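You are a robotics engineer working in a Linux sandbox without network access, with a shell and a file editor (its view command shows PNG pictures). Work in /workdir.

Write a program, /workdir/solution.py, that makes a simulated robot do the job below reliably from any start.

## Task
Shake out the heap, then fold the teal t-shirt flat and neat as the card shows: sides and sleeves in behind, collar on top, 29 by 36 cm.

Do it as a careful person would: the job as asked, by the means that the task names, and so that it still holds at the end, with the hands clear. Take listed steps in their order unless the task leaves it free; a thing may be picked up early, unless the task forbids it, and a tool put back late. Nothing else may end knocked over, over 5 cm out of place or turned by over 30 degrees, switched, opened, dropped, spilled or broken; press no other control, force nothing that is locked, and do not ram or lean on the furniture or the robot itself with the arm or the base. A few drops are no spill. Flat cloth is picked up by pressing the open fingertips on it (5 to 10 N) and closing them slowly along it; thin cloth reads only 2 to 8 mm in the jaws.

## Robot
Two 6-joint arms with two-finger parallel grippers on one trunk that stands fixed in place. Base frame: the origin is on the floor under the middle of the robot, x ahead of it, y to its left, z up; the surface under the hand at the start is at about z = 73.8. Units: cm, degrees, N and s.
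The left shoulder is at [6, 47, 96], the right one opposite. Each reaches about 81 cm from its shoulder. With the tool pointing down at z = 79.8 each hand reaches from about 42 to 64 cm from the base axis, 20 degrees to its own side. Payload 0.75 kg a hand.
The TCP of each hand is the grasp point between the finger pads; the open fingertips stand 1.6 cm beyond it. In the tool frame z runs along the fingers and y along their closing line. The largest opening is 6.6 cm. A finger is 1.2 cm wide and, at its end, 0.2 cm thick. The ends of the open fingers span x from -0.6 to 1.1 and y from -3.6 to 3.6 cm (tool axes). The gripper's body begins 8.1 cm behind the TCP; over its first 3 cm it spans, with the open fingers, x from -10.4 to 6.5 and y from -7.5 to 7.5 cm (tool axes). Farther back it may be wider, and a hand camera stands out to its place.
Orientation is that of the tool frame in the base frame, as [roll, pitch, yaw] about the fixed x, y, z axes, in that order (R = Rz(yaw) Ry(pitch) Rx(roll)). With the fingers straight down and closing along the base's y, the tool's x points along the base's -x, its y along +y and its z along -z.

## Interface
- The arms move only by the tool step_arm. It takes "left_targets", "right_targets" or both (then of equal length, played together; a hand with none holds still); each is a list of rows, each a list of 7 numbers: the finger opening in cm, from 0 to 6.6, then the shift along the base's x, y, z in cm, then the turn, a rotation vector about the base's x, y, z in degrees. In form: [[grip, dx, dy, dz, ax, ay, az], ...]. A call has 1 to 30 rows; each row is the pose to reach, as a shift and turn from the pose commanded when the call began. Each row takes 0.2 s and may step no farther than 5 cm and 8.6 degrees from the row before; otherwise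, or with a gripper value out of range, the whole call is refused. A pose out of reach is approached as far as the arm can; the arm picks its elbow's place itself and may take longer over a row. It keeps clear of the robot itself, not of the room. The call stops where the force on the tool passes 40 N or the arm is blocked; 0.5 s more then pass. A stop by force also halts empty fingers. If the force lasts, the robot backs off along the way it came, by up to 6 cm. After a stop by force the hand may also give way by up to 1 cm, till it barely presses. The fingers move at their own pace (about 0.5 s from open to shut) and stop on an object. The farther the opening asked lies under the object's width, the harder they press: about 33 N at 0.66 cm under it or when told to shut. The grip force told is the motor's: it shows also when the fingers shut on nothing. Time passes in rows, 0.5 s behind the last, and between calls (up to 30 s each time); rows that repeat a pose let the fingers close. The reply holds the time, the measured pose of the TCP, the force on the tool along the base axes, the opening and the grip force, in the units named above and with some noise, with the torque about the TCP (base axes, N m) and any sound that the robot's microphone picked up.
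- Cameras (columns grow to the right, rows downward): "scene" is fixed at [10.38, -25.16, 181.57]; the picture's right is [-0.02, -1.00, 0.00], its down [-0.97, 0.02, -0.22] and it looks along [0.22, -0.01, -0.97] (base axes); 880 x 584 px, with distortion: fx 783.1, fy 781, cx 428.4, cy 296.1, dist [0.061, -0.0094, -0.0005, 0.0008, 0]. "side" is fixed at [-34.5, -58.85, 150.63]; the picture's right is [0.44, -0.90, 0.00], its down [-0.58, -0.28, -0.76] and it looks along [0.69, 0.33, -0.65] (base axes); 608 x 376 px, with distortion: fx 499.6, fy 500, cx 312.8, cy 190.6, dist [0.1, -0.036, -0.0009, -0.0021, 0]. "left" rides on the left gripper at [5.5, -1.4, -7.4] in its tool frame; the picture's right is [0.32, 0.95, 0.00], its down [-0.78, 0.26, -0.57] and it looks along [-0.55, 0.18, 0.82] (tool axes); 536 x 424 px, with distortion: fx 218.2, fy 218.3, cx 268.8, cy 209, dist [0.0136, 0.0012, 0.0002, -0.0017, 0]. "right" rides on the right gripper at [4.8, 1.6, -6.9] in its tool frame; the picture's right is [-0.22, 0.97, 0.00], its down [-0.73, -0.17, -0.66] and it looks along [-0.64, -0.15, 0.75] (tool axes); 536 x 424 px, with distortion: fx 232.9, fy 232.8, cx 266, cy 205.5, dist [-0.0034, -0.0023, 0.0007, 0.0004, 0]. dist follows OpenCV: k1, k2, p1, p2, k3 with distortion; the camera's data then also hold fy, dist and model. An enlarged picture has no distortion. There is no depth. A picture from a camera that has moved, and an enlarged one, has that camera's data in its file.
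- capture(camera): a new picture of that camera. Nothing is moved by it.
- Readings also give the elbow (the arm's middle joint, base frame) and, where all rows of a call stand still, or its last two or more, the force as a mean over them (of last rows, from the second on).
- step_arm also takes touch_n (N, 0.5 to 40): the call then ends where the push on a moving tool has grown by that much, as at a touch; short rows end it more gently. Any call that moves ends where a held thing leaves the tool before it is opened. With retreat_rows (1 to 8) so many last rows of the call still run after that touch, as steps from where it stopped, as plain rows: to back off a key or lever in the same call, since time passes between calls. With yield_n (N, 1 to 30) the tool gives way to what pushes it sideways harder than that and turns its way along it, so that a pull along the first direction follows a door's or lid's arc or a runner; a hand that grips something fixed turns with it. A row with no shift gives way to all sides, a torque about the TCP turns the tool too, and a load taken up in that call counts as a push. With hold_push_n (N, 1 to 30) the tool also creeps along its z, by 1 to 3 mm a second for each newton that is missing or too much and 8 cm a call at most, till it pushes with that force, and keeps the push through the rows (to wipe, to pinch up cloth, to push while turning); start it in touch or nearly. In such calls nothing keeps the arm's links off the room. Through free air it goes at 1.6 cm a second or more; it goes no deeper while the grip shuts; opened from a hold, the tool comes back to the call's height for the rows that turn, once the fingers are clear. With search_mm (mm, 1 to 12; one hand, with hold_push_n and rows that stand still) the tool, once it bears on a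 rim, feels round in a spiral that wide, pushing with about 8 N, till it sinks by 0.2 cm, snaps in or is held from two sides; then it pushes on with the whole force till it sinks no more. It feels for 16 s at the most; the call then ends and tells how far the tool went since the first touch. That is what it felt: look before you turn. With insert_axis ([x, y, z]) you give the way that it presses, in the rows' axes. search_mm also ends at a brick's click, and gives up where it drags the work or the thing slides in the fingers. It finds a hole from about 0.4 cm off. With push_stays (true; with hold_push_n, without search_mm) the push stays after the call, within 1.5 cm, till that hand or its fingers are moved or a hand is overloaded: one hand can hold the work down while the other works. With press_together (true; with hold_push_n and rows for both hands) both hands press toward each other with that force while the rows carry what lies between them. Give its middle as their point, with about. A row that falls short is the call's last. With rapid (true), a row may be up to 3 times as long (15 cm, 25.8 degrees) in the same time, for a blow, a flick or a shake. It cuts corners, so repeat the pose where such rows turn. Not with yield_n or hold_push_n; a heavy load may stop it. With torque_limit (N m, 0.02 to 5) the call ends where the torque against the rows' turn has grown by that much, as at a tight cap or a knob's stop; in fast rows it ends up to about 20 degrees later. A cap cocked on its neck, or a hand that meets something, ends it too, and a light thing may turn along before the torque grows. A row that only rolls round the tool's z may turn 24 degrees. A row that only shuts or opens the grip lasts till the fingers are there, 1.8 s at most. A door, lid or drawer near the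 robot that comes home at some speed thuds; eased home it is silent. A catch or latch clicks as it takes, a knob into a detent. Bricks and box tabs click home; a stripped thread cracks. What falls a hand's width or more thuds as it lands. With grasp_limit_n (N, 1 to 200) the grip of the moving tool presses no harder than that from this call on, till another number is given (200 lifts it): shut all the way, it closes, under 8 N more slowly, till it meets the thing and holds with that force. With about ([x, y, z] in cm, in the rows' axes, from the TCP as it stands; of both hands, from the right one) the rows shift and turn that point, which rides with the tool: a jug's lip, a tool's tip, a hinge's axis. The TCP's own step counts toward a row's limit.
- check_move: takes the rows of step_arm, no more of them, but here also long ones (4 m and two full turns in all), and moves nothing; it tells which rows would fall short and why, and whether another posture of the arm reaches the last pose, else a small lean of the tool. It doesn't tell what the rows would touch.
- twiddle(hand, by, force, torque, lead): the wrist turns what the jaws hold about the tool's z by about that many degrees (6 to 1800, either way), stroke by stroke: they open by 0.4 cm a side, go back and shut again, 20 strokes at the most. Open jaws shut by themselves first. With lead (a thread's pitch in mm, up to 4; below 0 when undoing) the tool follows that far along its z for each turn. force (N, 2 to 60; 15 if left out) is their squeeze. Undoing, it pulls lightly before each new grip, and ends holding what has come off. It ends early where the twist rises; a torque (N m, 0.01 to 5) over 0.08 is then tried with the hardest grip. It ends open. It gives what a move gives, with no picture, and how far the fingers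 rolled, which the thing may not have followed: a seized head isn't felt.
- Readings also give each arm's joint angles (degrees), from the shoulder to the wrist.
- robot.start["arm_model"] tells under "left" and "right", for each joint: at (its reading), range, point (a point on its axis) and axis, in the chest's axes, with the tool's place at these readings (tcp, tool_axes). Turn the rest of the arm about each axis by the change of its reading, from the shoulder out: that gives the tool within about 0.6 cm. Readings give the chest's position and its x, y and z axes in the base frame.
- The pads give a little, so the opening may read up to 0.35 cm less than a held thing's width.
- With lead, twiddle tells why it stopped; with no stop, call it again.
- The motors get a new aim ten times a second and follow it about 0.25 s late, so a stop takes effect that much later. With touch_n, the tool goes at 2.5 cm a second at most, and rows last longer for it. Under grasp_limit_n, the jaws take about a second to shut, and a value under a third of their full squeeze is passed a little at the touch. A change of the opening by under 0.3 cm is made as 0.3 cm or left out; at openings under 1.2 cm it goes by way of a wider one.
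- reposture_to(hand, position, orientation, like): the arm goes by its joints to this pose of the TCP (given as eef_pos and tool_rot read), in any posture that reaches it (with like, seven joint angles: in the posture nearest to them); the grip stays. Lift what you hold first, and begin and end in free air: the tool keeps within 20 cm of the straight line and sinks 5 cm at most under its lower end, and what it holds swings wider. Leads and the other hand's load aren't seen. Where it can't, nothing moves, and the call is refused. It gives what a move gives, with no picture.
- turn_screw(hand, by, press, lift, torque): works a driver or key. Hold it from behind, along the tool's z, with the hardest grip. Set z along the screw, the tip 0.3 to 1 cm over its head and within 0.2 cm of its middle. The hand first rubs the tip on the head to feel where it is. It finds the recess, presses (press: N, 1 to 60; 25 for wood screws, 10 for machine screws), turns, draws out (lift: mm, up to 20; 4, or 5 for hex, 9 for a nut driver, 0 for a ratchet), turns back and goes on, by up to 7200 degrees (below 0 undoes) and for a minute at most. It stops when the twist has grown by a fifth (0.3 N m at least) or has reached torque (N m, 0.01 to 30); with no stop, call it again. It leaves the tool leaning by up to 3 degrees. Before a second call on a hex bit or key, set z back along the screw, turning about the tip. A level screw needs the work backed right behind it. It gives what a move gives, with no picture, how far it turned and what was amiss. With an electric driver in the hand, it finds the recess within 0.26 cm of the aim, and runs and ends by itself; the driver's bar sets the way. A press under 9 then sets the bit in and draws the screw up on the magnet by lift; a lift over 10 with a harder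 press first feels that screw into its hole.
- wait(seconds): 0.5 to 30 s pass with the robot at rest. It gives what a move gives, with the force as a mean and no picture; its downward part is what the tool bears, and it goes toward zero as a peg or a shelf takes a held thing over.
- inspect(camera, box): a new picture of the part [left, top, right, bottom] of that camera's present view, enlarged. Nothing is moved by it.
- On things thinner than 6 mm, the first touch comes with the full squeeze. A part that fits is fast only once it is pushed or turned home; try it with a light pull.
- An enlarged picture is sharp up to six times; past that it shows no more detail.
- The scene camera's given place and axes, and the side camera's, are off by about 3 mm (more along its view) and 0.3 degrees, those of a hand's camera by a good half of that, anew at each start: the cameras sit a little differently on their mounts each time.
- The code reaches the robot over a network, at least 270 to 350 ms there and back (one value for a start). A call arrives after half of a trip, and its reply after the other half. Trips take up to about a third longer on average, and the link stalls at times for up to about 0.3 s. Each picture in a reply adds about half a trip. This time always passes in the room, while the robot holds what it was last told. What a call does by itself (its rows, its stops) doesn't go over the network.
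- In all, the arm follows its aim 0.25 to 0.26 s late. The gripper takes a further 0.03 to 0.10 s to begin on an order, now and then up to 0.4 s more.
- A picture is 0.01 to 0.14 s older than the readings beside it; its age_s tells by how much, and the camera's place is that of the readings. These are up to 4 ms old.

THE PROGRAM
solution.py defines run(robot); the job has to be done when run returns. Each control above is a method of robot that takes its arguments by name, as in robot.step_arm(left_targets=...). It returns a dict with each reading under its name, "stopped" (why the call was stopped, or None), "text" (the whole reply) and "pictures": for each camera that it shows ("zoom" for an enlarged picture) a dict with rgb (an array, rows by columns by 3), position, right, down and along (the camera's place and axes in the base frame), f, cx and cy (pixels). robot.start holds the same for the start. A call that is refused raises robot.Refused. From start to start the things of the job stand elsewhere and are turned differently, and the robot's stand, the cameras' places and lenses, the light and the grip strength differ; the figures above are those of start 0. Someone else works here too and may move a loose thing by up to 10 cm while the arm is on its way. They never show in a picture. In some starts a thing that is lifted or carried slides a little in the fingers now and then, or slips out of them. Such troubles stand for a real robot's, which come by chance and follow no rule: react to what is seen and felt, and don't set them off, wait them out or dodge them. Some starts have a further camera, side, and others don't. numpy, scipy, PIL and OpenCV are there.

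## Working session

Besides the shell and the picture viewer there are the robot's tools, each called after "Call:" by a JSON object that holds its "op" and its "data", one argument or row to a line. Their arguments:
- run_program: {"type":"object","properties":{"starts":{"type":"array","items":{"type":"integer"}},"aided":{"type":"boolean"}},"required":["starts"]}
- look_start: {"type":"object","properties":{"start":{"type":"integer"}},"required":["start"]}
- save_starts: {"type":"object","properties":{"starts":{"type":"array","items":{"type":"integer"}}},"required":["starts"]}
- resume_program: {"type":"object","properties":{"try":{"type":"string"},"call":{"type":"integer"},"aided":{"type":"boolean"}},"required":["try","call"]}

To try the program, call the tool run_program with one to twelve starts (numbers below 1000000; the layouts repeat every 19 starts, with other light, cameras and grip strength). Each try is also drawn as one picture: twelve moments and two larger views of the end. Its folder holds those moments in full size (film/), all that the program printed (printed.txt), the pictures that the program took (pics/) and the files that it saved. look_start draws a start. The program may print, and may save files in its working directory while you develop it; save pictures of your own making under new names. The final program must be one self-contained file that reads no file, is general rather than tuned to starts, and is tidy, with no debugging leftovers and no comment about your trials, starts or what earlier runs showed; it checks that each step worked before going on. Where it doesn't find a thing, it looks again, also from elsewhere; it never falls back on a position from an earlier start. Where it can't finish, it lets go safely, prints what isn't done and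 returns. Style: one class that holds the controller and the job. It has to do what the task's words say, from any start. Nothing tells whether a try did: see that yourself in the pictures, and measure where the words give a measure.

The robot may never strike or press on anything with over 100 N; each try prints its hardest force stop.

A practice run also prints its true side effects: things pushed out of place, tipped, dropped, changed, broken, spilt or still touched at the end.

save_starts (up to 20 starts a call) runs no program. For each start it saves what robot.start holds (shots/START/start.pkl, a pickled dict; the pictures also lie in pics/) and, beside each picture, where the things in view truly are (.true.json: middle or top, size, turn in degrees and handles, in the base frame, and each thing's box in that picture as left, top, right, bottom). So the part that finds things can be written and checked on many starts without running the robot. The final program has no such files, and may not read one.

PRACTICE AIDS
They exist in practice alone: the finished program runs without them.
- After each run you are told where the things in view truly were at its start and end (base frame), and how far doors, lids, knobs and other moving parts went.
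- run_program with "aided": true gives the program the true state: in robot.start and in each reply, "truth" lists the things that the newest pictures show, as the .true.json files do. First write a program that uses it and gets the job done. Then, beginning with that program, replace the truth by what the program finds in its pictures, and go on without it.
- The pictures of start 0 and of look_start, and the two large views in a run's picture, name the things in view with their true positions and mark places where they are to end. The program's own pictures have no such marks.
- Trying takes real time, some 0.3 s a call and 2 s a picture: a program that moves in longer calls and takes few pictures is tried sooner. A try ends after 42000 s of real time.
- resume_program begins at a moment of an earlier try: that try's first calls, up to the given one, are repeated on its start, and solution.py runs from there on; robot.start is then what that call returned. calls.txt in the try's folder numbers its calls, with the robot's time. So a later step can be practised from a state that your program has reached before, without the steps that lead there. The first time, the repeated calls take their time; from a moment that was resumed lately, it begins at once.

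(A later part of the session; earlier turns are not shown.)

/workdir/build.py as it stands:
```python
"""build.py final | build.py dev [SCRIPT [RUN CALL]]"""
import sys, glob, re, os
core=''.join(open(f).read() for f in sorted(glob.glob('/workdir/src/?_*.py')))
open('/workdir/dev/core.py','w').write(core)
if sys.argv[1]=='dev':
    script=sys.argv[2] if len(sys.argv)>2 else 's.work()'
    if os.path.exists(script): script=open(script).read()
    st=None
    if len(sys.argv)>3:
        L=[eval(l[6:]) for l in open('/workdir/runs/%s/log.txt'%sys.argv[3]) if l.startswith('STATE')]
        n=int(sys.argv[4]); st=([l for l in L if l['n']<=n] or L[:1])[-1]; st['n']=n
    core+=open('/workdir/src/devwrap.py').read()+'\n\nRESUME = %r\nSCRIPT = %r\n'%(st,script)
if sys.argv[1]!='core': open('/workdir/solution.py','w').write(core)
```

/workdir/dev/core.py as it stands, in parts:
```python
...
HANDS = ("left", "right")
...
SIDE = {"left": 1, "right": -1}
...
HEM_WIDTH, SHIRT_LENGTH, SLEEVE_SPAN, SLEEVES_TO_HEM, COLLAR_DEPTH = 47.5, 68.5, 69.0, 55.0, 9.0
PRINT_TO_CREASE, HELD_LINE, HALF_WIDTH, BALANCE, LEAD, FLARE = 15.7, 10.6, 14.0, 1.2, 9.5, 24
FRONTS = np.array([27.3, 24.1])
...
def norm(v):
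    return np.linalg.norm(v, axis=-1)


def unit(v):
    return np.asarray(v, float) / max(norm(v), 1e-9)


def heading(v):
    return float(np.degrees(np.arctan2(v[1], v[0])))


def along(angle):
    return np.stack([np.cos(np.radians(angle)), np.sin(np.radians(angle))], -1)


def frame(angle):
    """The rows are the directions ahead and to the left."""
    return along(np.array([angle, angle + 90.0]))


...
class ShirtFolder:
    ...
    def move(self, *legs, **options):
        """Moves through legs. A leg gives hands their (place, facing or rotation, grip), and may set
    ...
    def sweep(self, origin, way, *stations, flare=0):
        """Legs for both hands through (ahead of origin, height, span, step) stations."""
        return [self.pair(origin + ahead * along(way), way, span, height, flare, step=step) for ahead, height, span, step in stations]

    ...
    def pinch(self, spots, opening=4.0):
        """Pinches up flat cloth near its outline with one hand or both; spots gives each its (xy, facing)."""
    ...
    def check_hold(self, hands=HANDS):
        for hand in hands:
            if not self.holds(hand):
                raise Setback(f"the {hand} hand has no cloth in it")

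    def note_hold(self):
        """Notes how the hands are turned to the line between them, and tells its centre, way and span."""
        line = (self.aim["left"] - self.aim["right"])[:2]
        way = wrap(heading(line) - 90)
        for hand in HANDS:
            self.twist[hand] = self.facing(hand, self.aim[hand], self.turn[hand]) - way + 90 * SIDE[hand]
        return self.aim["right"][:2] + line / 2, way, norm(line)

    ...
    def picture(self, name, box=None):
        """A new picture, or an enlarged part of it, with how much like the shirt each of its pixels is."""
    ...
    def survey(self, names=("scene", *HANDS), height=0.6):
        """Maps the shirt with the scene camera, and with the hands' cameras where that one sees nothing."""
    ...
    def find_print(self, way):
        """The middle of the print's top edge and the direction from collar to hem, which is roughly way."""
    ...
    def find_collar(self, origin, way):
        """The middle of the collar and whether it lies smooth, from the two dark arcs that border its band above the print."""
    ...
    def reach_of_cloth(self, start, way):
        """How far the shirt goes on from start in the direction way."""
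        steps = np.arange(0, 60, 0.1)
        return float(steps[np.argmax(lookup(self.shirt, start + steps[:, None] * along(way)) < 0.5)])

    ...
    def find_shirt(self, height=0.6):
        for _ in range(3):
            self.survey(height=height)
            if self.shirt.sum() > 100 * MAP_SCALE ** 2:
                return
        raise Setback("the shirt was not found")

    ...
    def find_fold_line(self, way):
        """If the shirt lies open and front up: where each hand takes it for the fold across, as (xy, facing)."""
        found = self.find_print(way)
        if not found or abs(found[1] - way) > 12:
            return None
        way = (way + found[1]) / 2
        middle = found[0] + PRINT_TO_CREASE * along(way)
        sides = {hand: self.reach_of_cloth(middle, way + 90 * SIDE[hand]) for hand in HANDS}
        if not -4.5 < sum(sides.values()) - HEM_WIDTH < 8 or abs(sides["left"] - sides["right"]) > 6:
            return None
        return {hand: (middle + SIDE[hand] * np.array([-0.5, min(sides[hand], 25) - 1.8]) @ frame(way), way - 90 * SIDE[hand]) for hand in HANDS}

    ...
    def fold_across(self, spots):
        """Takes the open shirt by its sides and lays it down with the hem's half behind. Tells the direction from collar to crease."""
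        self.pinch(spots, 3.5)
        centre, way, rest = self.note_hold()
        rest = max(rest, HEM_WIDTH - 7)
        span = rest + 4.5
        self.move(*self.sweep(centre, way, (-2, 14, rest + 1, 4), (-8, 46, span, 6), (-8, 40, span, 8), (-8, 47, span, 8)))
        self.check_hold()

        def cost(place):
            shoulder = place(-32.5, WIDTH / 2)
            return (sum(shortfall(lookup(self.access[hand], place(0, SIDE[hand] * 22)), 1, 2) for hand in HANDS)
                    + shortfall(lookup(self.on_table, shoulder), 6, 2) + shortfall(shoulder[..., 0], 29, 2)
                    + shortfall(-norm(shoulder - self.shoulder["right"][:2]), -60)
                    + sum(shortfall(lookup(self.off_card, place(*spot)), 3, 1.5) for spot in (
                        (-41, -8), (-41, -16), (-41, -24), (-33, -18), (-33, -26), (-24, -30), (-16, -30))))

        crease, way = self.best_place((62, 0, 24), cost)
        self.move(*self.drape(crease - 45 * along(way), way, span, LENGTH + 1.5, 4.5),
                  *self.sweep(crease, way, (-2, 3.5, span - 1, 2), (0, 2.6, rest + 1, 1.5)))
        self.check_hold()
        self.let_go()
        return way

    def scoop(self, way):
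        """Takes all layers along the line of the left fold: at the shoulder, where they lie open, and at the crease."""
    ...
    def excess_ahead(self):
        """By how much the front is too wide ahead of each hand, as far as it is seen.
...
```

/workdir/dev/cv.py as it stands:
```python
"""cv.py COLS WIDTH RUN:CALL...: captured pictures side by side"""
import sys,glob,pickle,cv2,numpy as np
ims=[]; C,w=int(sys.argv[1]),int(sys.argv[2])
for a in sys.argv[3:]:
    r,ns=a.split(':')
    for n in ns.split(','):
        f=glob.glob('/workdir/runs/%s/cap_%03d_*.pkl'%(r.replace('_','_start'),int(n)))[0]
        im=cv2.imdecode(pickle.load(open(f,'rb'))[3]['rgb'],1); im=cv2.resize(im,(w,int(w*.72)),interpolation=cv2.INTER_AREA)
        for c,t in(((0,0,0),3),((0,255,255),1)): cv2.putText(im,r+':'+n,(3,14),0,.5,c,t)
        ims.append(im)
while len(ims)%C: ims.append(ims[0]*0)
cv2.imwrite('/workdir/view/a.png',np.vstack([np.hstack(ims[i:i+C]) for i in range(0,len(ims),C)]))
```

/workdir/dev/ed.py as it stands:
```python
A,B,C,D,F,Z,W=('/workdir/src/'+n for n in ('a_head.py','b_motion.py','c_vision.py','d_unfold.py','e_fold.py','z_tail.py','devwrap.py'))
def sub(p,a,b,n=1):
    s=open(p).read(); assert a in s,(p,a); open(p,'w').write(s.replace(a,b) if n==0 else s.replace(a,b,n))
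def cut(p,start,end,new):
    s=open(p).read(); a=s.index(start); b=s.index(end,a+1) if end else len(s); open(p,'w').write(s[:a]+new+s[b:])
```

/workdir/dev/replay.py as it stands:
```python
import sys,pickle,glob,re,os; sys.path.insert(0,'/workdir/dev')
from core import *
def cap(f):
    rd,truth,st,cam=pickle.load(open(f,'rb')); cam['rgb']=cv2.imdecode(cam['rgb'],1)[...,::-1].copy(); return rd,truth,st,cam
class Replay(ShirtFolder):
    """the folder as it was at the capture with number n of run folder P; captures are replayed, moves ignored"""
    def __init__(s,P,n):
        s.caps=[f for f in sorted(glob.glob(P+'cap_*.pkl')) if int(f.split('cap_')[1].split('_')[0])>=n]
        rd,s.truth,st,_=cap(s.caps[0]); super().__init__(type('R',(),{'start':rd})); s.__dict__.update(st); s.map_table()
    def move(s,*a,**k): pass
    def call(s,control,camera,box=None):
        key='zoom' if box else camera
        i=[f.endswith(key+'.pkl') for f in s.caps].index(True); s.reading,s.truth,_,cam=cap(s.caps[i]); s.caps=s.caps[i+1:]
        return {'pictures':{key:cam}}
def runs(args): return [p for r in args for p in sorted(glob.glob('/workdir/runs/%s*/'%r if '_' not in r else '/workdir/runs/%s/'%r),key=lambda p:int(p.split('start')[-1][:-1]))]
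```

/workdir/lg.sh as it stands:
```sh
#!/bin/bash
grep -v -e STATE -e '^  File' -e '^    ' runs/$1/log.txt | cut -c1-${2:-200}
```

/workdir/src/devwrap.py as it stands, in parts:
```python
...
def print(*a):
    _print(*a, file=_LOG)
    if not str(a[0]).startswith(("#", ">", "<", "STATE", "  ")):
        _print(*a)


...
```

```bash
cd /workdir; ./lg.sh 058_start49 190 | grep -v -e "^#[0-9]* \(scene\|left\|right\|side\) " | head -120; python3 - <<'E'
import glob,cv2,numpy as np
f=sorted(glob.glob('/workdir/runs/058_start49/dbg_*.jpg')); ims=[cv2.resize(cv2.imread(x)[60:350,50:450],(600,435)) for x in f]
for im,x in zip(ims,f): cv2.putText(im,x[-7:-4],(3,16),0,.6,(0,255,255),2)
while len(ims)%3: ims.append(ims[0]*0)
cv2.imwrite('/workdir/view/a.png',np.vstack([np.hstack(ims[i:i+3]) for i in range(0,len(ims),3)]))
E
```

```text
   TRUTH [[78.8, -22.4, 74.9], [68.1, 17.7, 74.2], [39.4, 16.4, 73.4], [52.1, -33.3, 73.3]] neck [33.2, -9.3, 73.5] open 0.66 top 79.5
> find_fold_line 8.0
< find_print [[49.05, -8.02], 8.5]
< find_fold_line {'left': [[60.88, 16.33], -81.75], 'right': [[67.9, -25.09], 98.25]}
> fold_across {'left': [[60.8, 16.92], 8.25], 'right': [[67.98, -25.69], 8.25]}
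> pinch {'left': [[60.8, 16.92], 8.25], 'right': [[67.98, -25.69], 8.25]} 5.5
#100 step_arm 2/7 t=219.0 | l [59.6 17.1 80.1] e[-0.6 0.3 1.2] F[0.8 -0.6 1.2] w5.41 g0 | r [66.9 -25.3 78.8] e[-0.4 0.5 -0.1] F[-0.3 -0.9 0.1] w5.65 g0
< offset_seen [0.0, 0.6]
< offset_seen [-0.2, -0.4]
#103 step_arm 4/13 t=221.9 | l [59.4 17.5 77.0] e[-0.8 0.0 1.1] F[-0.9 -0.7 0.3] w5.41 g0 | r [66.4 -25.4 75.6] e[-0.6 0.8 -0.2] F[-1.6 -1.5 2.5] w5.65 g0
#104 step_arm 16/29 t=224.4 | l [60.8 17.5 75.1] e[0.6 0.0 -1.9] F[-9.1 5.1 8.9] w5.44 g2 | r [67.5 -25.7 75.4] e[0.5 0.5 -0.2] F[-5.0 -2.2 4.5] w5.65 g0
#105 step_arm 74/103 t=233.9 | l [61.2 17.2 75.0] e[0.4 -0.2 -0.1] F[3.1 -3.3 5.8] w0.35 g6 | r [67.7 -25.6 75.3] e[0.2 0.1 -0.0] F[2.2 1.7 3.3] w0.48 g7
#106 step_arm 14/117 t=235.4 | l [60.4 17.6 77.5] e[-0.8 0.4 -2.5] F[2.2 -2.0 -2.6] w0.30 g4 | r [67.1 -25.8 78.0] e[-0.6 -0.2 -2.3] F[4.7 3.2 -2.4] w0.45 g5
#107 step_arm 14/132 t=237.0 | l [60.3 17.5 77.8] e[-0.9 0.2 -2.2] F[-0.5 -0.9 -2.2] w0.26 g14 | r [67.0 -25.7 78.1] e[-0.8 -0.1 -2.2] F[3.8 2.9 -1.6] w0.35 g13
#108 step_arm 15/146 t=238.6 | l [60.4 17.4 77.8] e[-0.9 0.2 -2.2] F[0.7 -2.0 -0.7] w0.22 g33 | r [66.9 -25.6 78.1] e[-0.8 -0.0 -2.2] F[1.3 2.7 -1.5] w0.30 g32
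< note_hold [[64.46, -4.19], 8.64, 43.32]
#109 step_arm 32/178 t=242.1 | l [53.2 17.6 120.2] e[0.2 -0.7 0.0] F[-2.6 -1.0 -3.2] w0.22 g33 | r [60.1 -27.8 119.0] e[-0.0 1.3 -1.2] F[-4.2 2.1 -3.1] w0.30 g33
< best_place [[65.0, -2.0], 18.0]
#110 step_arm 59/237 t=248.6 | l [57.7 18.8 75.7] e[-0.5 -0.3 -0.1] F[-4.4 1.7 1.8] w0.22 g33 | r [71.7 -22.8 76.0] e[-0.2 0.3 0.2] F[-0.7 1.3 3.3] w0.30 g33
#111 step_arm 27/264 t=253.1 | l [49.0 44.3 116.4] e[1.0 0.3 -0.8] F[1.8 -0.6 -0.3] w6.59 g0 | r [49.0 -52.7 116.0] e[1.0 -0.7 -1.2] F[0.9 -0.1 -1.9] w6.59 g0
< fold_across 18.0
> scoop 18.0
   TRUTH [[46.9, -34.2, 74.6], [34.0, 6.5, 73.3], [38.2, 11.8, 75.7], [61.2, -35.7, 73.3]] neck [38.4, -13.9, 73.8] open 0.46 top 78.4
< find_print [[56.17, -9.11], 19.5]
> find_collar [56.17, -9.11] 19.5
< find_collar [[41.05, -14.31], np.True_]
#115 step_arm 3/270 t=260.0 | l [63.1 6.1 77.9] e[-0.4 0.6 -0.7] F[-3.5 2.9 1.0] w4.40 g0 | r [37.5 -4.8 79.2] e[0.3 -0.4 0.0] F[0.2 0.2 0.4] w6.59 g0
< offset_seen [-1.0, -0.4]
< offset_seen [-1.0, 0.2]
#118 step_arm 4/276 t=262.9 | l [62.5 5.8 75.2] e[-0.0 0.6 -0.4] F[-1.2 0.5 1.5] w4.40 g0 | r [36.3 -4.8 76.3] e[0.1 -0.6 0.0] F[0.1 -0.2 1.0] w6.59 g0
#119 step_arm 29/305 t=265.5 | l [63.3 4.9 74.7] e[0.8 -0.3 -0.4] F[-4.2 2.9 5.2] w4.40 g0 | r [36.2 -4.3 75.2] e[-0.0 -0.1 -1.0] F[-2.9 -3.8 9.9] w6.59 g0
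  LEFT
#122 step_arm 45/362 t=269.9 | l [62.9 3.8 74.7] e[0.3 -0.1 0.0] F[-4.8 3.8 5.8] w0.45 g8 | r [38.8 -3.0 75.3] e[-0.3 0.3 0.5] F[0.1 1.1 5.2] w0.56 g8
#123 step_arm 17/379 t=271.4 | l [62.2 4.0 76.7] e[-0.7 0.3 -2.9] F[4.9 -3.7 -1.9] w0.42 g6 | r [38.5 -3.7 78.5] e[-0.3 -0.7 -1.8] F[-0.4 0.7 -1.4] w0.48 g5
#124 step_arm 14/393 t=273.1 | l [62.0 4.1 76.6] e[-0.9 0.3 -3.0] F[3.7 -3.3 -1.5] w0.37 g14 | r [38.6 -3.6 78.8] e[-0.2 -0.6 -1.5] F[1.8 1.7 -2.3] w0.38 g14
#125 step_arm 13/406 t=274.6 | l [62.0 4.0 76.6] e[-0.9 0.2 -3.1] F[4.7 -3.1 -2.4] w0.34 g33 | r [38.6 -3.6 78.8] e[-0.2 -0.6 -1.5] F[0.3 1.8 -1.3] w0.35 g33
  GRIP 1.2 [[-0.7, -1.0, -0.4], [2.9, 1.0, -0.7]] [0.34, 0.35]
> fold_sides
< note_hold [[50.84, 0.4], -74.27, 25.05]
#128 step_arm 26/440 t=278.6 | l [64.2 2.6 104.3] e[-0.4 -1.7 -3.9] F[-0.1 -1.4 -1.8] w0.34 g33 | r [38.0 -3.6 106.3] e[0.9 -0.1 -1.9] F[0.9 -0.3 -2.4] w0.35 g33
< best_place [[36.0, -10.0], -2.0]
> lay_sides [27.3 24.1]
#129 step_arm 25/464 t=281.5 | l [28.0 3.1 126.8] e[0.5 -1.5 -1.4] F[1.5 -3.1 0.3] w0.32 g33 | r [27.2 -23.9 128.2] e[0.7 0.1 -0.0] F[1.5 2.6 3.0] w0.34 g32
  X hang 28.5 L -0.2 26.9 -1.4 | hems -4.1 3.8 -29.3 , -0.6 3.5 -15.4 | sleeve 5.7 8.3 -45.1
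#132 step_arm 41/516 t=287.5 | l [58.8 2.8 102.4] e[-0.4 -0.7 -1.1] F[-3.9 2.4 -1.2] w0.32 g33 | r [61.5 -24.8 100.1] e[0.1 0.4 -0.2] F[-4.6 -0.5 -2.0] w0.34 g33
#133 step_arm 44/560 t=291.3 | l [31.6 3.7 75.8] e[0.4 -0.3 -0.4] F[3.5 -4.0 4.6] w0.32 g33 | r [36.8 -23.9 76.0] e[0.1 -0.1 -0.2] F[2.0 3.7 0.1] w0.34 g33
> excess_ahead
   TRUTH [[47.4, -20.8, 73.3], [46.7, -19.2, 74.0], [49.0, -12.2, 74.7], [40.2, -14.4, 73.3]] neck [44.4, -26.4, 74.4] open 0.26 top 78.6
< find_print [[44.22, -8.63], 96.58]
< excess_ahead [-0.54, -0.24]
#135 step_arm 32/597 t=296.7 | l [48.0 43.7 116.9] e[0.0 -0.3 -0.3] F[-3.7 -0.8 -1.5] w6.59 g0 | r [48.6 -52.0 117.2] e[0.6 0.0 -0.0] F[-3.7 1.0 -2.4] w6.59 g0
< fold_sides 88.0
> flatten
   TRUTH [[47.3, -20.7, 73.3], [46.6, -18.9, 73.8], [49.0, -12.1, 74.7], [40.1, -14.3, 73.3]] neck [44.4, -26.2, 74.4] open 0.27 top 78.6
> relief
#141 step_arm 2/604 t=302.1 | l [29.6 11.4 116.7] e[-0.3 -0.6 -0.5] F[-1.6 3.0 -2.7] w6.59 g0
< relief ['.', '.']
> pat . .
#144 step_arm 37/645 t=312.4 | l [50.1 1.6 76.5] e[-0.3 -0.4 0.1] F[-0.2 -0.6 3.4] w3.50 g0
#145 step_arm 62/707 t=319.3 | l [41.0 7.5 98.5] e[0.2 -0.7 -2.5] F[0.2 -1.0 -1.1] w3.52 g0
#146 step_arm 2/709 t=321.5 | l [47.8 43.5 116.8] e[-0.2 -0.5 -0.4] F[-3.4 0.4 -2.0] w6.59 g0
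#147 step_arm 33/741 t=328.4 | r [53.2 -2.3 79.3] e[0.3 -0.2 0.1] F[0.6 -0.3 0.3] w3.50 g0
#148 step_arm 35/776 t=333.8 | r [48.2 -52.0 117.3] e[0.2 -0.0 0.1] F[-4.3 0.7 -3.2] w6.58 g0
   TRUTH [[47.9, -20.3, 73.3], [47.1, -18.5, 73.8], [49.2, -11.7, 74.7], [40.4, -14.1, 73.3]] neck [45.2, -25.8, 74.3] open 0.27 top 77.2
> relief
#154 step_arm 1/782 t=339.2 | l [29.6 11.8 116.6] e[-0.4 -0.4 -0.6] F[-0.7 1.8 -2.6] w6.59 g0
< relief ['.', '.']
#157 step_arm 2/788 t=345.1 | l [48.5 43.3 116.5] e[0.5 -0.7 -0.7] F[-2.0 -0.6 -1.3] w6.59 g0
< flatten 1.3
> faults 88.0 1.3
   TRUTH [[47.9, -20.3, 73.3], [47.1, -18.5, 73.8], [49.2, -11.7, 74.7], [40.4, -14.1, 73.3]] neck [45.2, -25.8, 74.3] open 0.27 top 77.2
< find_print [[44.69, -8.08], 97.0]
> find_collar [44.69, -8.08] 97.0
< find_collar [[46.57, -24.36], np.False_]
> measure [46.57, -24.36] 96.58
< measure [28.87, 34.76, -0.74, 0.41]
< faults ['its collar is crumpled']
END ['its collar is crumpled'] 4.0 345
```

View /workdir/view/a.png

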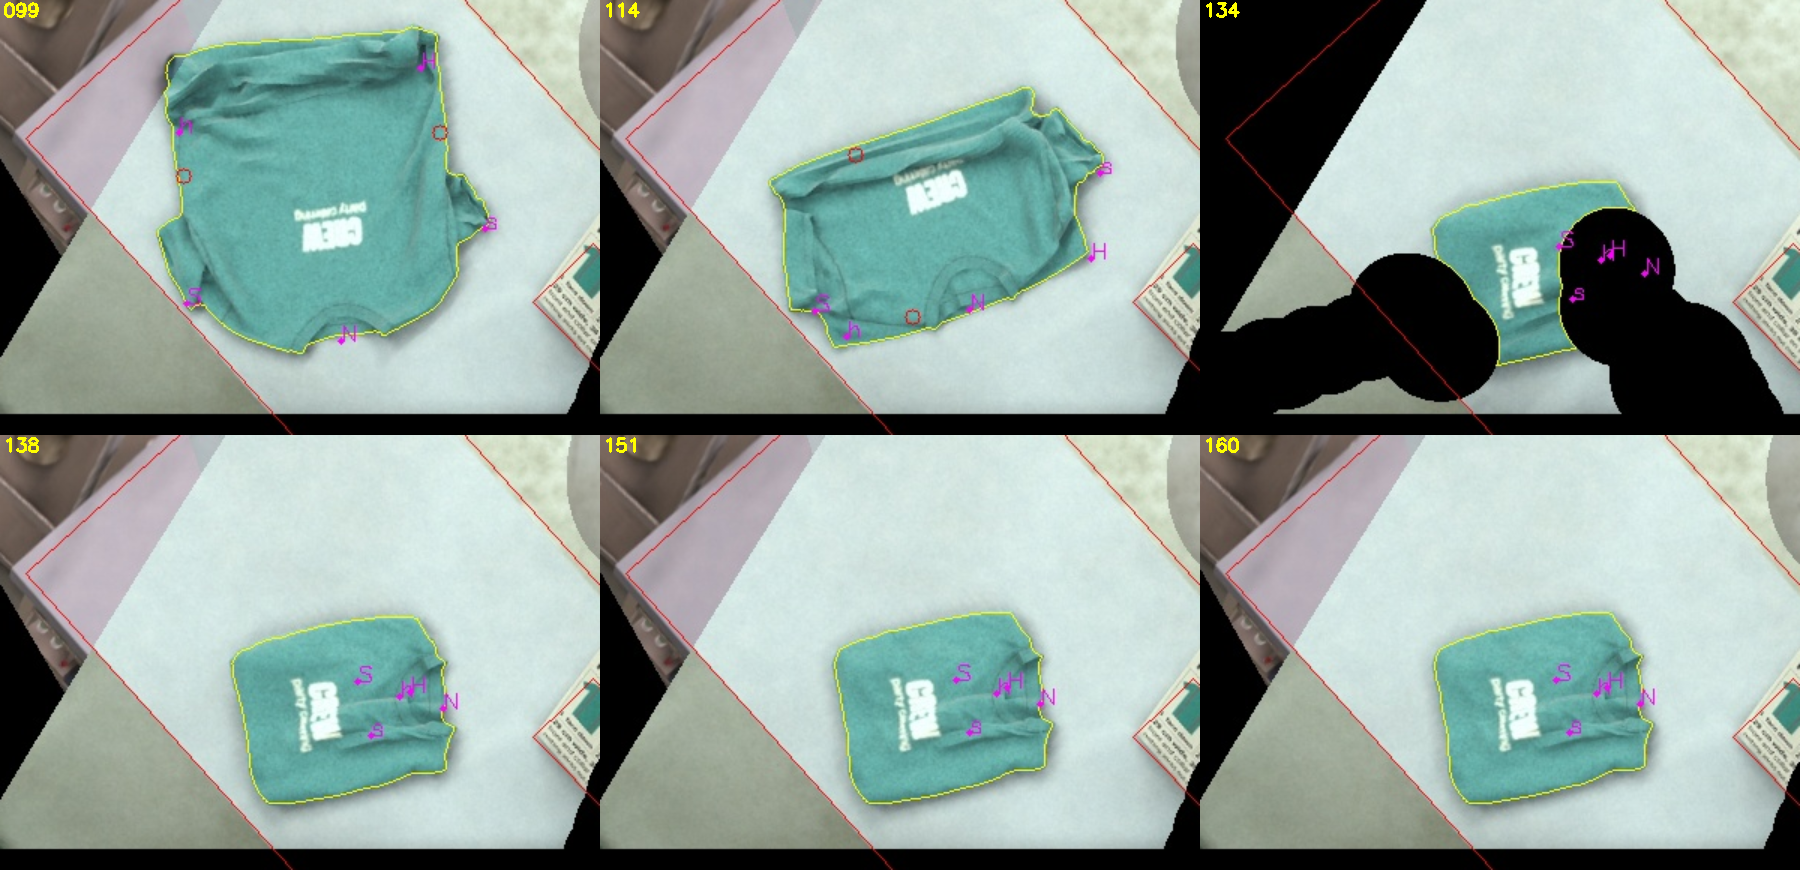

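```bash
cd /workdir; ls runs/058_start49 | grep cap_ | tr '\n' ' '; python3 dev/cv.py 3 620 058_49:112,127,130,131,134,140,143,153,156
```

```text
cap_097_scene.pkl cap_098_left.pkl cap_099_right.pkl cap_101_left.pkl cap_102_right.pkl cap_112_scene.pkl cap_113_left.pkl cap_114_right.pkl cap_116_left.pkl cap_117_right.pkl cap_120_left.pkl cap_121_right.pkl cap_126_left.pkl cap_127_right.pkl cap_130_left.pkl cap_131_right.pkl cap_134_scene.pkl cap_136_scene.pkl cap_137_left.pkl cap_138_right.pkl cap_139_scene.pkl cap_140_zoom.pkl cap_142_left.pkl cap_143_zoom.pkl cap_149_scene.pkl cap_150_left.pkl cap_151_right.pkl cap_152_scene.pkl cap_153_zoom.pkl cap_155_left.pkl cap_156_zoom.pkl cap_158_scene.pkl cap_159_left.pkl cap_160_right.pkl 
```

View /workdir/view/a.png

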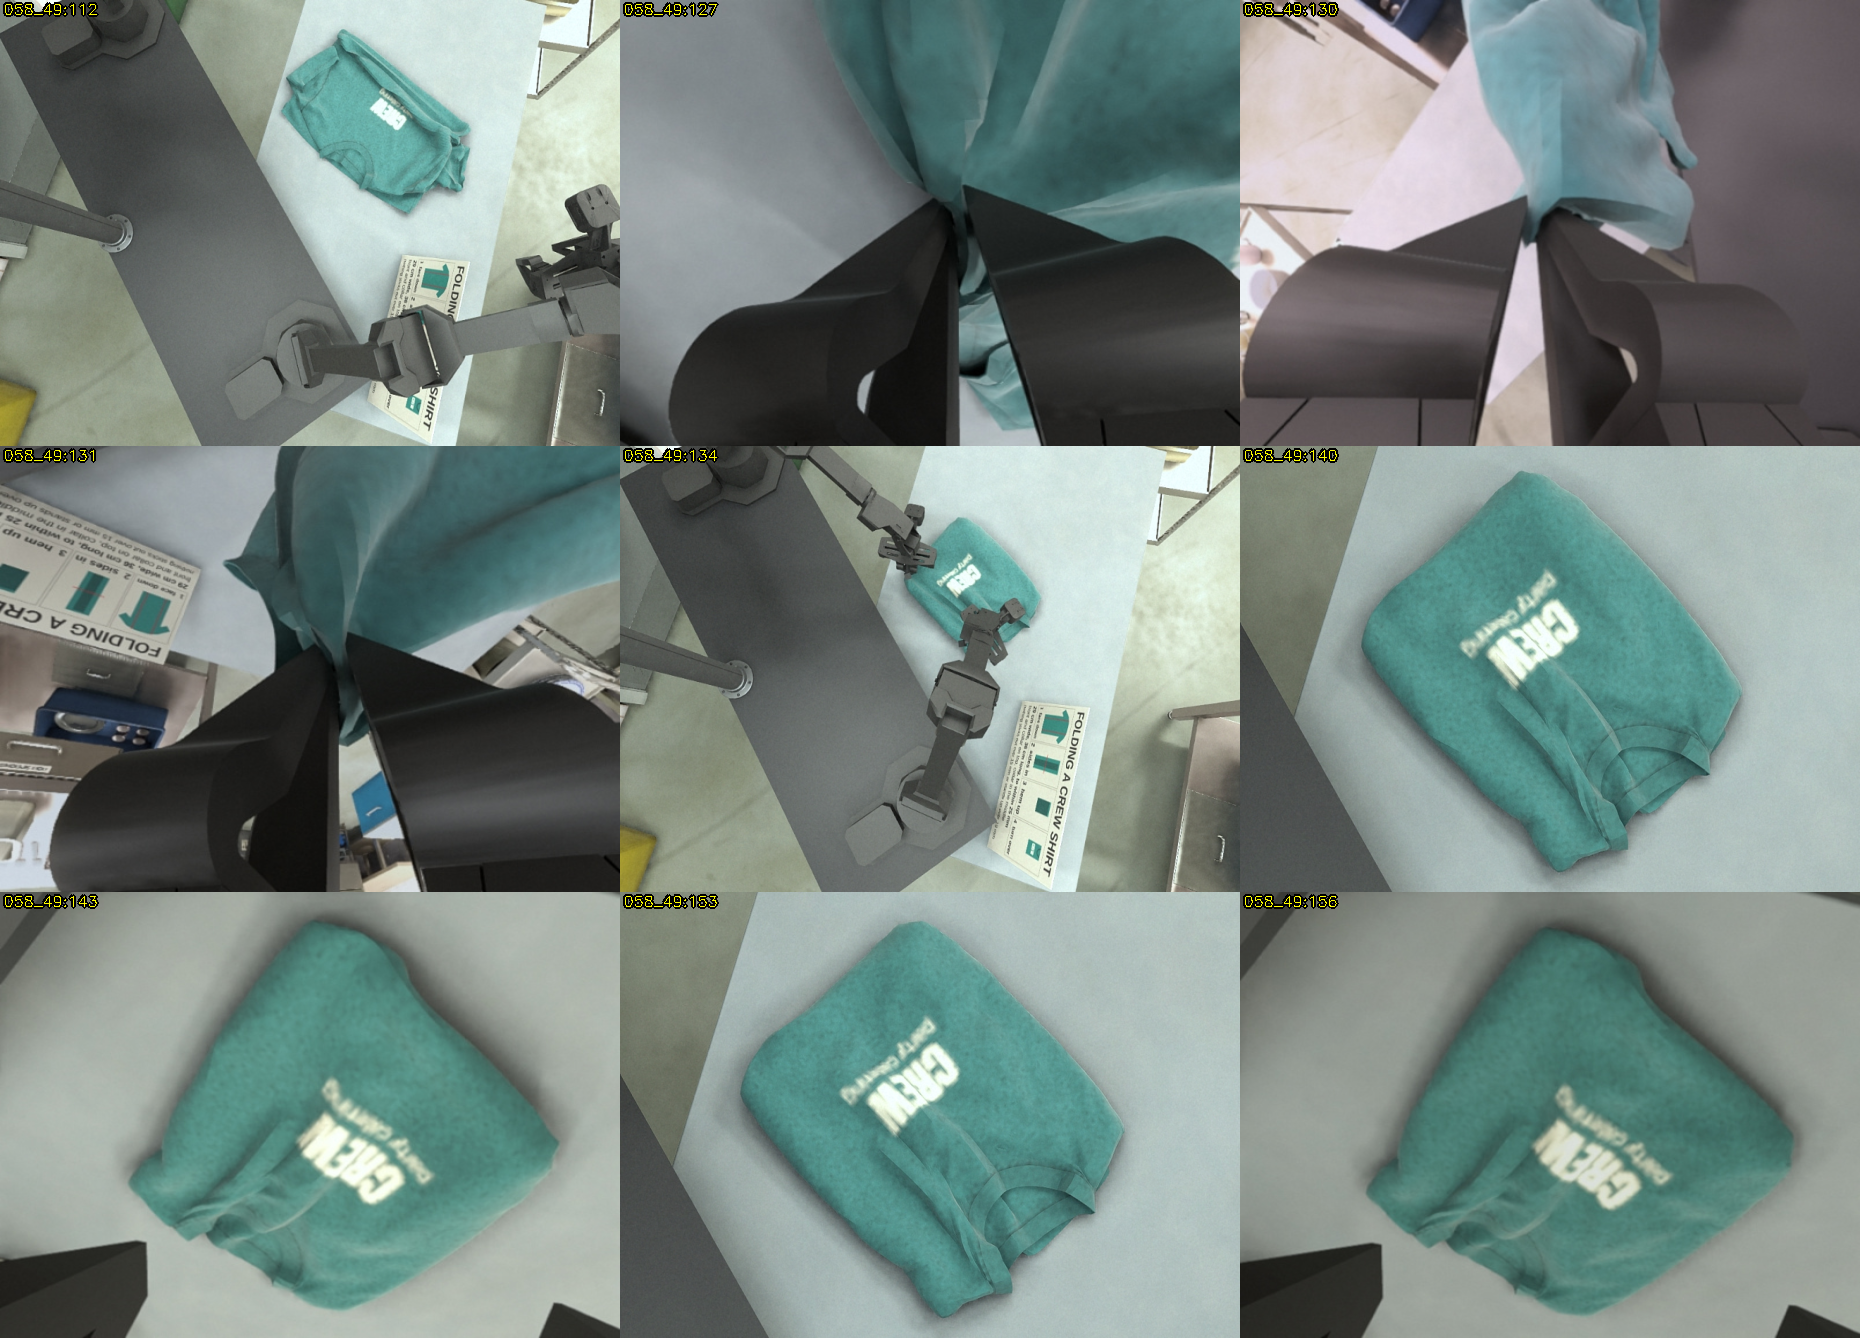

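```bash
cd /workdir; grep -n "span = \|HELD_LINE" src_044/*.py src_056/[ae]*.py | cut -c1-170; cat > dev/t_ten.py <<'E'
from replay import *
for P in runs(sys.argv[1:]):
    L=open(P+'log.txt').read().split('\n')
    for i in [i for i,l in enumerate(L) if l.startswith('> fold_sides')][:1]:
        rest=eval(L[i+1][12:])[2]
        j=[k for k in range(i,len(L)) if L[k].startswith('> lay_sides')][0]
        rows=[l for l in L[j:j+16] if 'step_arm' in l and l.count('|')==2]
        end=[k for k in range(j,len(L)) if L[k].startswith('   TRUTH')]
        if not end: continue
        rows=[l for l in L[j:end[0]] if 'step_arm' in l and l.count('|')==2]
        def parse(l):
            v=[np.array(x.split(),float) for x in re.findall(r'\[([-\d. ]+)\]',l.split('!!')[0])]; u=unit(v[0]-v[3]); return norm(v[0]-v[3]),(v[5]-v[2])@u/2
        k=max(k for k in range(i) if L[k].startswith('> scoop'))
        n=int(re.match(r'#(\d+)',L[k+1])[1]); s=Replay(P,n); s.survey(); o,w=s.find_print(float(L[k].split()[2])); c,_=s.find_collar(o,w); w=heading(o-c)
        m=o+10.5*along(w+90); a,b=s.reach_of_cloth(m,w+180),s.reach_of_cloth(m,w)
        offs=[eval(l[14:]) for l in L[k:i] if l.startswith('< offset_seen')]
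        sh=[l for l in L[k:i] if 'step_arm' in l][-1]
        n2=int(re.match(r'#(\d+)',L[end[0]-1])[1]); t=Replay(P,n2); t.survey(['scene'],1.5); cc,way,span=t.note_hold(); f=t.find_print(way+90)
        print(P.split('/')[-2],'len %.1f (%.1f) rest %.1f'%(a+b,a,rest),'span/T',' '.join('%.1f/%.1f'%parse(l) for l in rows[-2:]),'free %.1f'%(a+b-parse(rows[-2])[0]),re.findall(r'w0\.\d+ g\d+',sh),'offs',[(frame(w)@x).round(1).tolist() for x in offs],'PRINT',f and round(along(way)@(f[0]-cc),1))
E
cd dev; python3 t_ten.py 044 056 057 058
```

```text
src_044/a_head.py:28:PRINT_TO_CREASE, HELD_LINE, FRONT, LEAD, FLARE = 17.4, 11.7, 24.2, 9.5, 24
src_044/d_unfold.py:98:        span = self.hang_out(span, length + 6)
src_044/d_unfold.py:129:        centre, way, span = self.note_hold()
src_044/d_unfold.py:164:            span = self.hang_out(HEM_WIDTH - 7.5, SHIRT_LENGTH + 3)
src_044/e_fold.py:15:        span = rest + 4.5
src_044/e_fold.py:36:        middle, ahead = origin + HELD_LINE * along(way + 90), along(way)
src_044/e_fold.py:73:        span = rest + 2.5
src_056/a_head.py:28:PRINT_TO_CREASE, HELD_LINE, FRONT, LEAD, FLARE = 15.8, 10.9, 24.3, 9.5, 24
src_056/e_fold.py:15:        span = rest + 4.5
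src_056/e_fold.py:36:        middle, ahead = origin + HELD_LINE * along(way + 90), along(way)
src_056/e_fold.py:76:        span = rest + 3.5
044_start9 len 34.3 (20.1) rest 26.6 span/T 29.0/-0.7 28.8/2.8 free 5.3 ['w0.30 g33'] offs [[-0.4, 0.1], [0.1, -0.3]] PRINT 11.7
044_start14 len 34.5 (18.2) rest 26.0 span/T 28.3/-2.4 27.7/4.7 free 6.2 ['w0.46 g22'] offs [[-0.5, -0.3], [0.3, 0.1]] PRINT 11.2
044_start16 len 34.0 (18.6) rest 26.9 span/T 27.9/-0.5 27.6/9.0 free 6.1 ['w0.44 g33'] offs [[1.5, 0.0], [0.2, 0.1]] PRINT 9.2
044_start17 len 36.2 (18.7) rest 28.6 span/T 30.6/0.7 30.4/3.9 free 5.6 ['w0.33 g33'] offs [[-0.6, -0.0], [-0.2, 0.1]] PRINT 9.0
044_start22 len 34.3 (17.7) rest 26.5 span/T 27.7/-0.1 27.2/6.9 free 6.6 ['w0.38 g33', 'w0.46 g33'] offs [[-0.2, -0.4], [-0.1, 0.7]] PRINT 12.4
044_start34 len 35.1 (18.1) rest 26.9 span/T 28.5/0.6 28.2/3.8 free 6.6 ['w0.36 g33'] offs [[-0.5, -0.2], [-0.1, 1.8]] PRINT 11.3
056_start41 len 32.9 (19.0) rest 24.8 span/T 26.3/0.7 26.3/7.8 free 6.6 ['w0.39 g26', 'w0.46 g26'] offs [[0.7, -0.4], [0.3, 0.1]] PRINT 9.1
056_start42 len 34.6 (18.7) rest 26.5 span/T 28.8/3.3 29.1/6.9 free 5.8 ['w0.30 g33'] offs [[0.2, -0.1], [-0.1, 0.4]] PRINT 8.9
056_start43 len 33.6 (18.7) rest 24.9 span/T 27.3/1.6 27.2/5.8 free 6.3 ['w0.47 g33', 'w0.37 g33'] offs [[0.2, -0.7], [0.0, 0.0]] PRINT 9.1
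056_start45 len 33.0 (17.6) rest 25.3 span/T 27.6/1.0 27.2/5.6 free 5.4 ['w0.55 g33'] offs [[0.1, -0.3], [-0.0, 1.1]] PRINT 11.2
056_start46 len 33.1 (18.5) rest 26.7 span/T 29.4/-0.7 29.2/3.0 free 3.7 ['w0.33 g33', 'w0.49 g34'] offs [[1.2, -0.1], [-0.4, -0.7]] PRINT 9.6
056_start49 len 35.0 (20.4) rest 26.0 span/T 28.7/0.7 28.7/3.4 free 6.3 ['w0.24 g33', 'w0.38 g34'] offs [[-1.2, -0.5], [-1.0, 0.1]] PRINT 8.8
056_start50 len 32.8 (17.7) rest 24.0 span/T 26.0/0.9 25.8/8.5 free 6.8 ['w0.43 g26'] offs [[-1.1, -0.1], [-0.3, -0.1]] PRINT 11.6
056_start51 len 33.0 (19.6) rest 26.1 span/T 28.6/0.6 28.4/5.3 free 4.4 ['w0.53 g34'] offs [[-0.4, -0.0], [-1.1, -0.2]] PRINT 11.5
057_start52 len 34.9 (17.8) rest 25.2 span/T 28.1/-1.1 27.9/5.6 free 6.8 ['w0.37 g33'] offs [[0.6, 0.0], [0.8, 0.6]] PRINT 9.4
057_start53 len 34.2 (18.6) rest 25.1 span/T 28.5/-1.6 28.4/4.4 free 5.7 ['w0.47 g30'] offs [[-0.1, -0.2], [-0.2, 1.6]] PRINT 9.2
057_start55 len 34.7 (20.5) rest 24.8 span/T 27.8/-1.2 27.5/5.3 free 6.9 ['w0.35 g34'] offs [[-0.1, -0.2], [0.4, 0.1]] PRINT None
057_start56 len 33.6 (18.6) rest 26.5 span/T 28.6/1.0 28.6/5.1 free 5.0 ['w0.42 g22', 'w0.49 g22'] offs [[1.2, 0.2], [0.1, 0.8]] PRINT 7.9
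057_start57 len 34.6 (20.5) rest 26.1 span/T 29.5/-1.8 29.3/3.7 free 5.1 ['w0.51 g28'] offs [[2.0, 0.2], [0.8, -0.3]] PRINT 8.6
057_start58 len 34.3 (18.3) rest 24.8 span/T 27.6/0.0 27.5/5.6 free 6.7 ['w0.35 g26', 'w0.35 g26'] offs [[0.1, 0.2], [0.6, -0.5]] PRINT 10.8
057_start60 len 33.7 (17.8) rest 25.7 span/T 28.2/-0.3 28.1/7.3 free 5.5 ['w0.35 g28'] offs [[0.1, -0.3], [-0.6, 0.8]] PRINT 10.4
057_start61 len 34.2 (18.6) rest 25.9 span/T 28.4/-0.1 28.5/5.7 free 5.8 ['w0.41 g33'] offs [[-0.8, 0.0], [-1.1, -0.3]] PRINT 9.6
057_start62 len 35.3 (20.9) rest 26.4 span/T 28.9/0.5 29.4/4.1 free 6.4 ['w0.24 g29', 'w0.43 g28'] offs [[0.4, -0.1], [0.1, -0.3]] PRINT 6.6
057_start63 len 34.2 (22.0) rest 25.1 span/T 27.1/-0.3 27.0/6.3 free 7.1 ['w0.59 g19'] offs [[0.9, 0.7], [0.9, -0.4]] PRINT 7.4
058_start49 len 32.9 (19.0) rest 25.1 span/T 27.8/-1.4 28.1/3.9 free 5.1 ['w0.34 g33', 'w0.35 g33'] offs [[-1.1, -0.1], [-0.9, 0.5]] PRINT 10.1
```

```bash
cd /workdir; cat > /tmp/e.py <<'E'
import sys; sys.path.insert(0,'/workdir/dev')
from ed import *
sub(D,"return {hand: (middle + SIDE[hand] * np.array([-0.5, min(sides[hand], 25) - 1.8]) @ frame(way), way - 90 * SIDE[hand]) for hand in HANDS}",
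      "return {hand: (middle + SIDE[hand] * np.array([-0.5, min(sides[hand], 25) - 1.0]) @ frame(way), way) for hand in HANDS}")
sub(F,"self.pinch(spots, 3.5)","self.pinch(spots, 4.8)")
sub(F,'''        rest = max(rest, HEM_WIDTH - 7)
        span = rest + 4.5
        self.move(*self.sweep(centre, way, (-2, 14, rest + 1, 4),''','''        rest = max(rest, HEM_WIDTH - 5.5)
        span = rest + 2
        self.move(*self.sweep(centre, way, (-2, 14, rest, 4),''')
sub(F,"(0, 2.6, rest + 1, 1.5)))","(0, 2.6, rest - 1, 1.5)))")
E
python3 /tmp/e.py; cat > dev/s_a.py <<'E'
s.find_shirt(); spots = s.find_fold_line(8.0)
s.scoop(s.fold_across(spots))
centre, way, rest = s.note_hold(); span = rest + 3.5
s.move(*s.sweep(centre, way, (0, 12, rest + 1, 3), (0, 35, span, 6), flare=FLARE))
edge, way = np.array([36., -10]), -2.
def snap(): s.picture("scene", [370, 40, 700, 300]); s.picture("right")
def lay(name, d2=0, d3=0, d4=-1, tw=0, back=0, x3=52.5, pics=False, d1=0, h4=3):
    print("V", name, s.n)
    def leg(station, step, flare):
        return {hand: s.sweep(edge, way, (*station(front), step), flare=flare)[0][hand] for hand, front in zip(HANDS, FRONTS)} | {"step": step}
    s.twist["right"] += tw
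    s.move(*s.sweep(edge, way, *[(-9, height, span + d1, 7) for height in (55, 51, 57)], flare=FLARE), {"rows": 2},
           *s.sweep(edge, way, (-9, 51, span + d1, 4), (3, 45.5, span + d1, 4), (16, 37, span + d1, 4), flare=FLARE), leg(lambda f: (50 - f, f + 3, span + d2), 3, FLARE))
    if pics: snap()
    a, b = leg(lambda f: (x3 - 1.5 * f - back, 14, span + d3), 3.5, FLARE / 2), leg(lambda f: (49.4 - 2 * f - back, h4, span + d4), 2.5, 0)
    if pics: s.move(a); snap(); s.move(b)
    else: s.move(a, b)
    s.twist["right"] -= tw
    print("   EX", s.excess_ahead()); snap(); s.check_hold()
def up(): s.move(*s.sweep(edge, way, (8, 25, span, 6)))
lay("A", pics=True); up()
lay("B", d1=-2, d2=-2, d3=-2.5, d4=-3); up()
lay("C", tw=-22); up()
lay("D", back=4); up()
lay("E", tw=20)
E
python3 build.py dev dev/s_a.py 056_start49 96
```

```text
(no output)
```

Call:
{"op": "resume_program", "data": {
  "try": "056_start49",
  "call": 96,
  "aided": true
}}

```text
start 49: the program ran to its end; ended at 340 s after 64 calls; force stops 0; side effects: crew shirt is still touched; picture: runs/059_start49/film.png
truly, at the start (base frame, cm): teal t-shirt middle [36.4, -8.0, 78.5], its own corners (two of the hem, then the upper outer ends) [[39.0, -16.8, 73.3], [38.7, -13.7, 73.3], [45.9, -11.4, 75.7], [44.7, -11.1, 73.3]], the middle of its top edge [35.2, -5.2, 81.9], 10% lying open
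truly, at the end (base frame, cm): teal t-shirt middle [44.8, -8.1, 74.6], its own corners (two of the hem, then the upper outer ends) [[49.3, -18.6, 73.4], [48.0, -18.3, 73.9], [47.3, -13.7, 74.8], [42.7, -13.2, 73.3]], the middle of its top edge [44.9, -26.2, 73.7], 28% lying open; folding card middle [30.9, -59.3, 83.0], turned -139.0 degrees
V A 126
V B 137
V C 143
V D 149
V E 155
```

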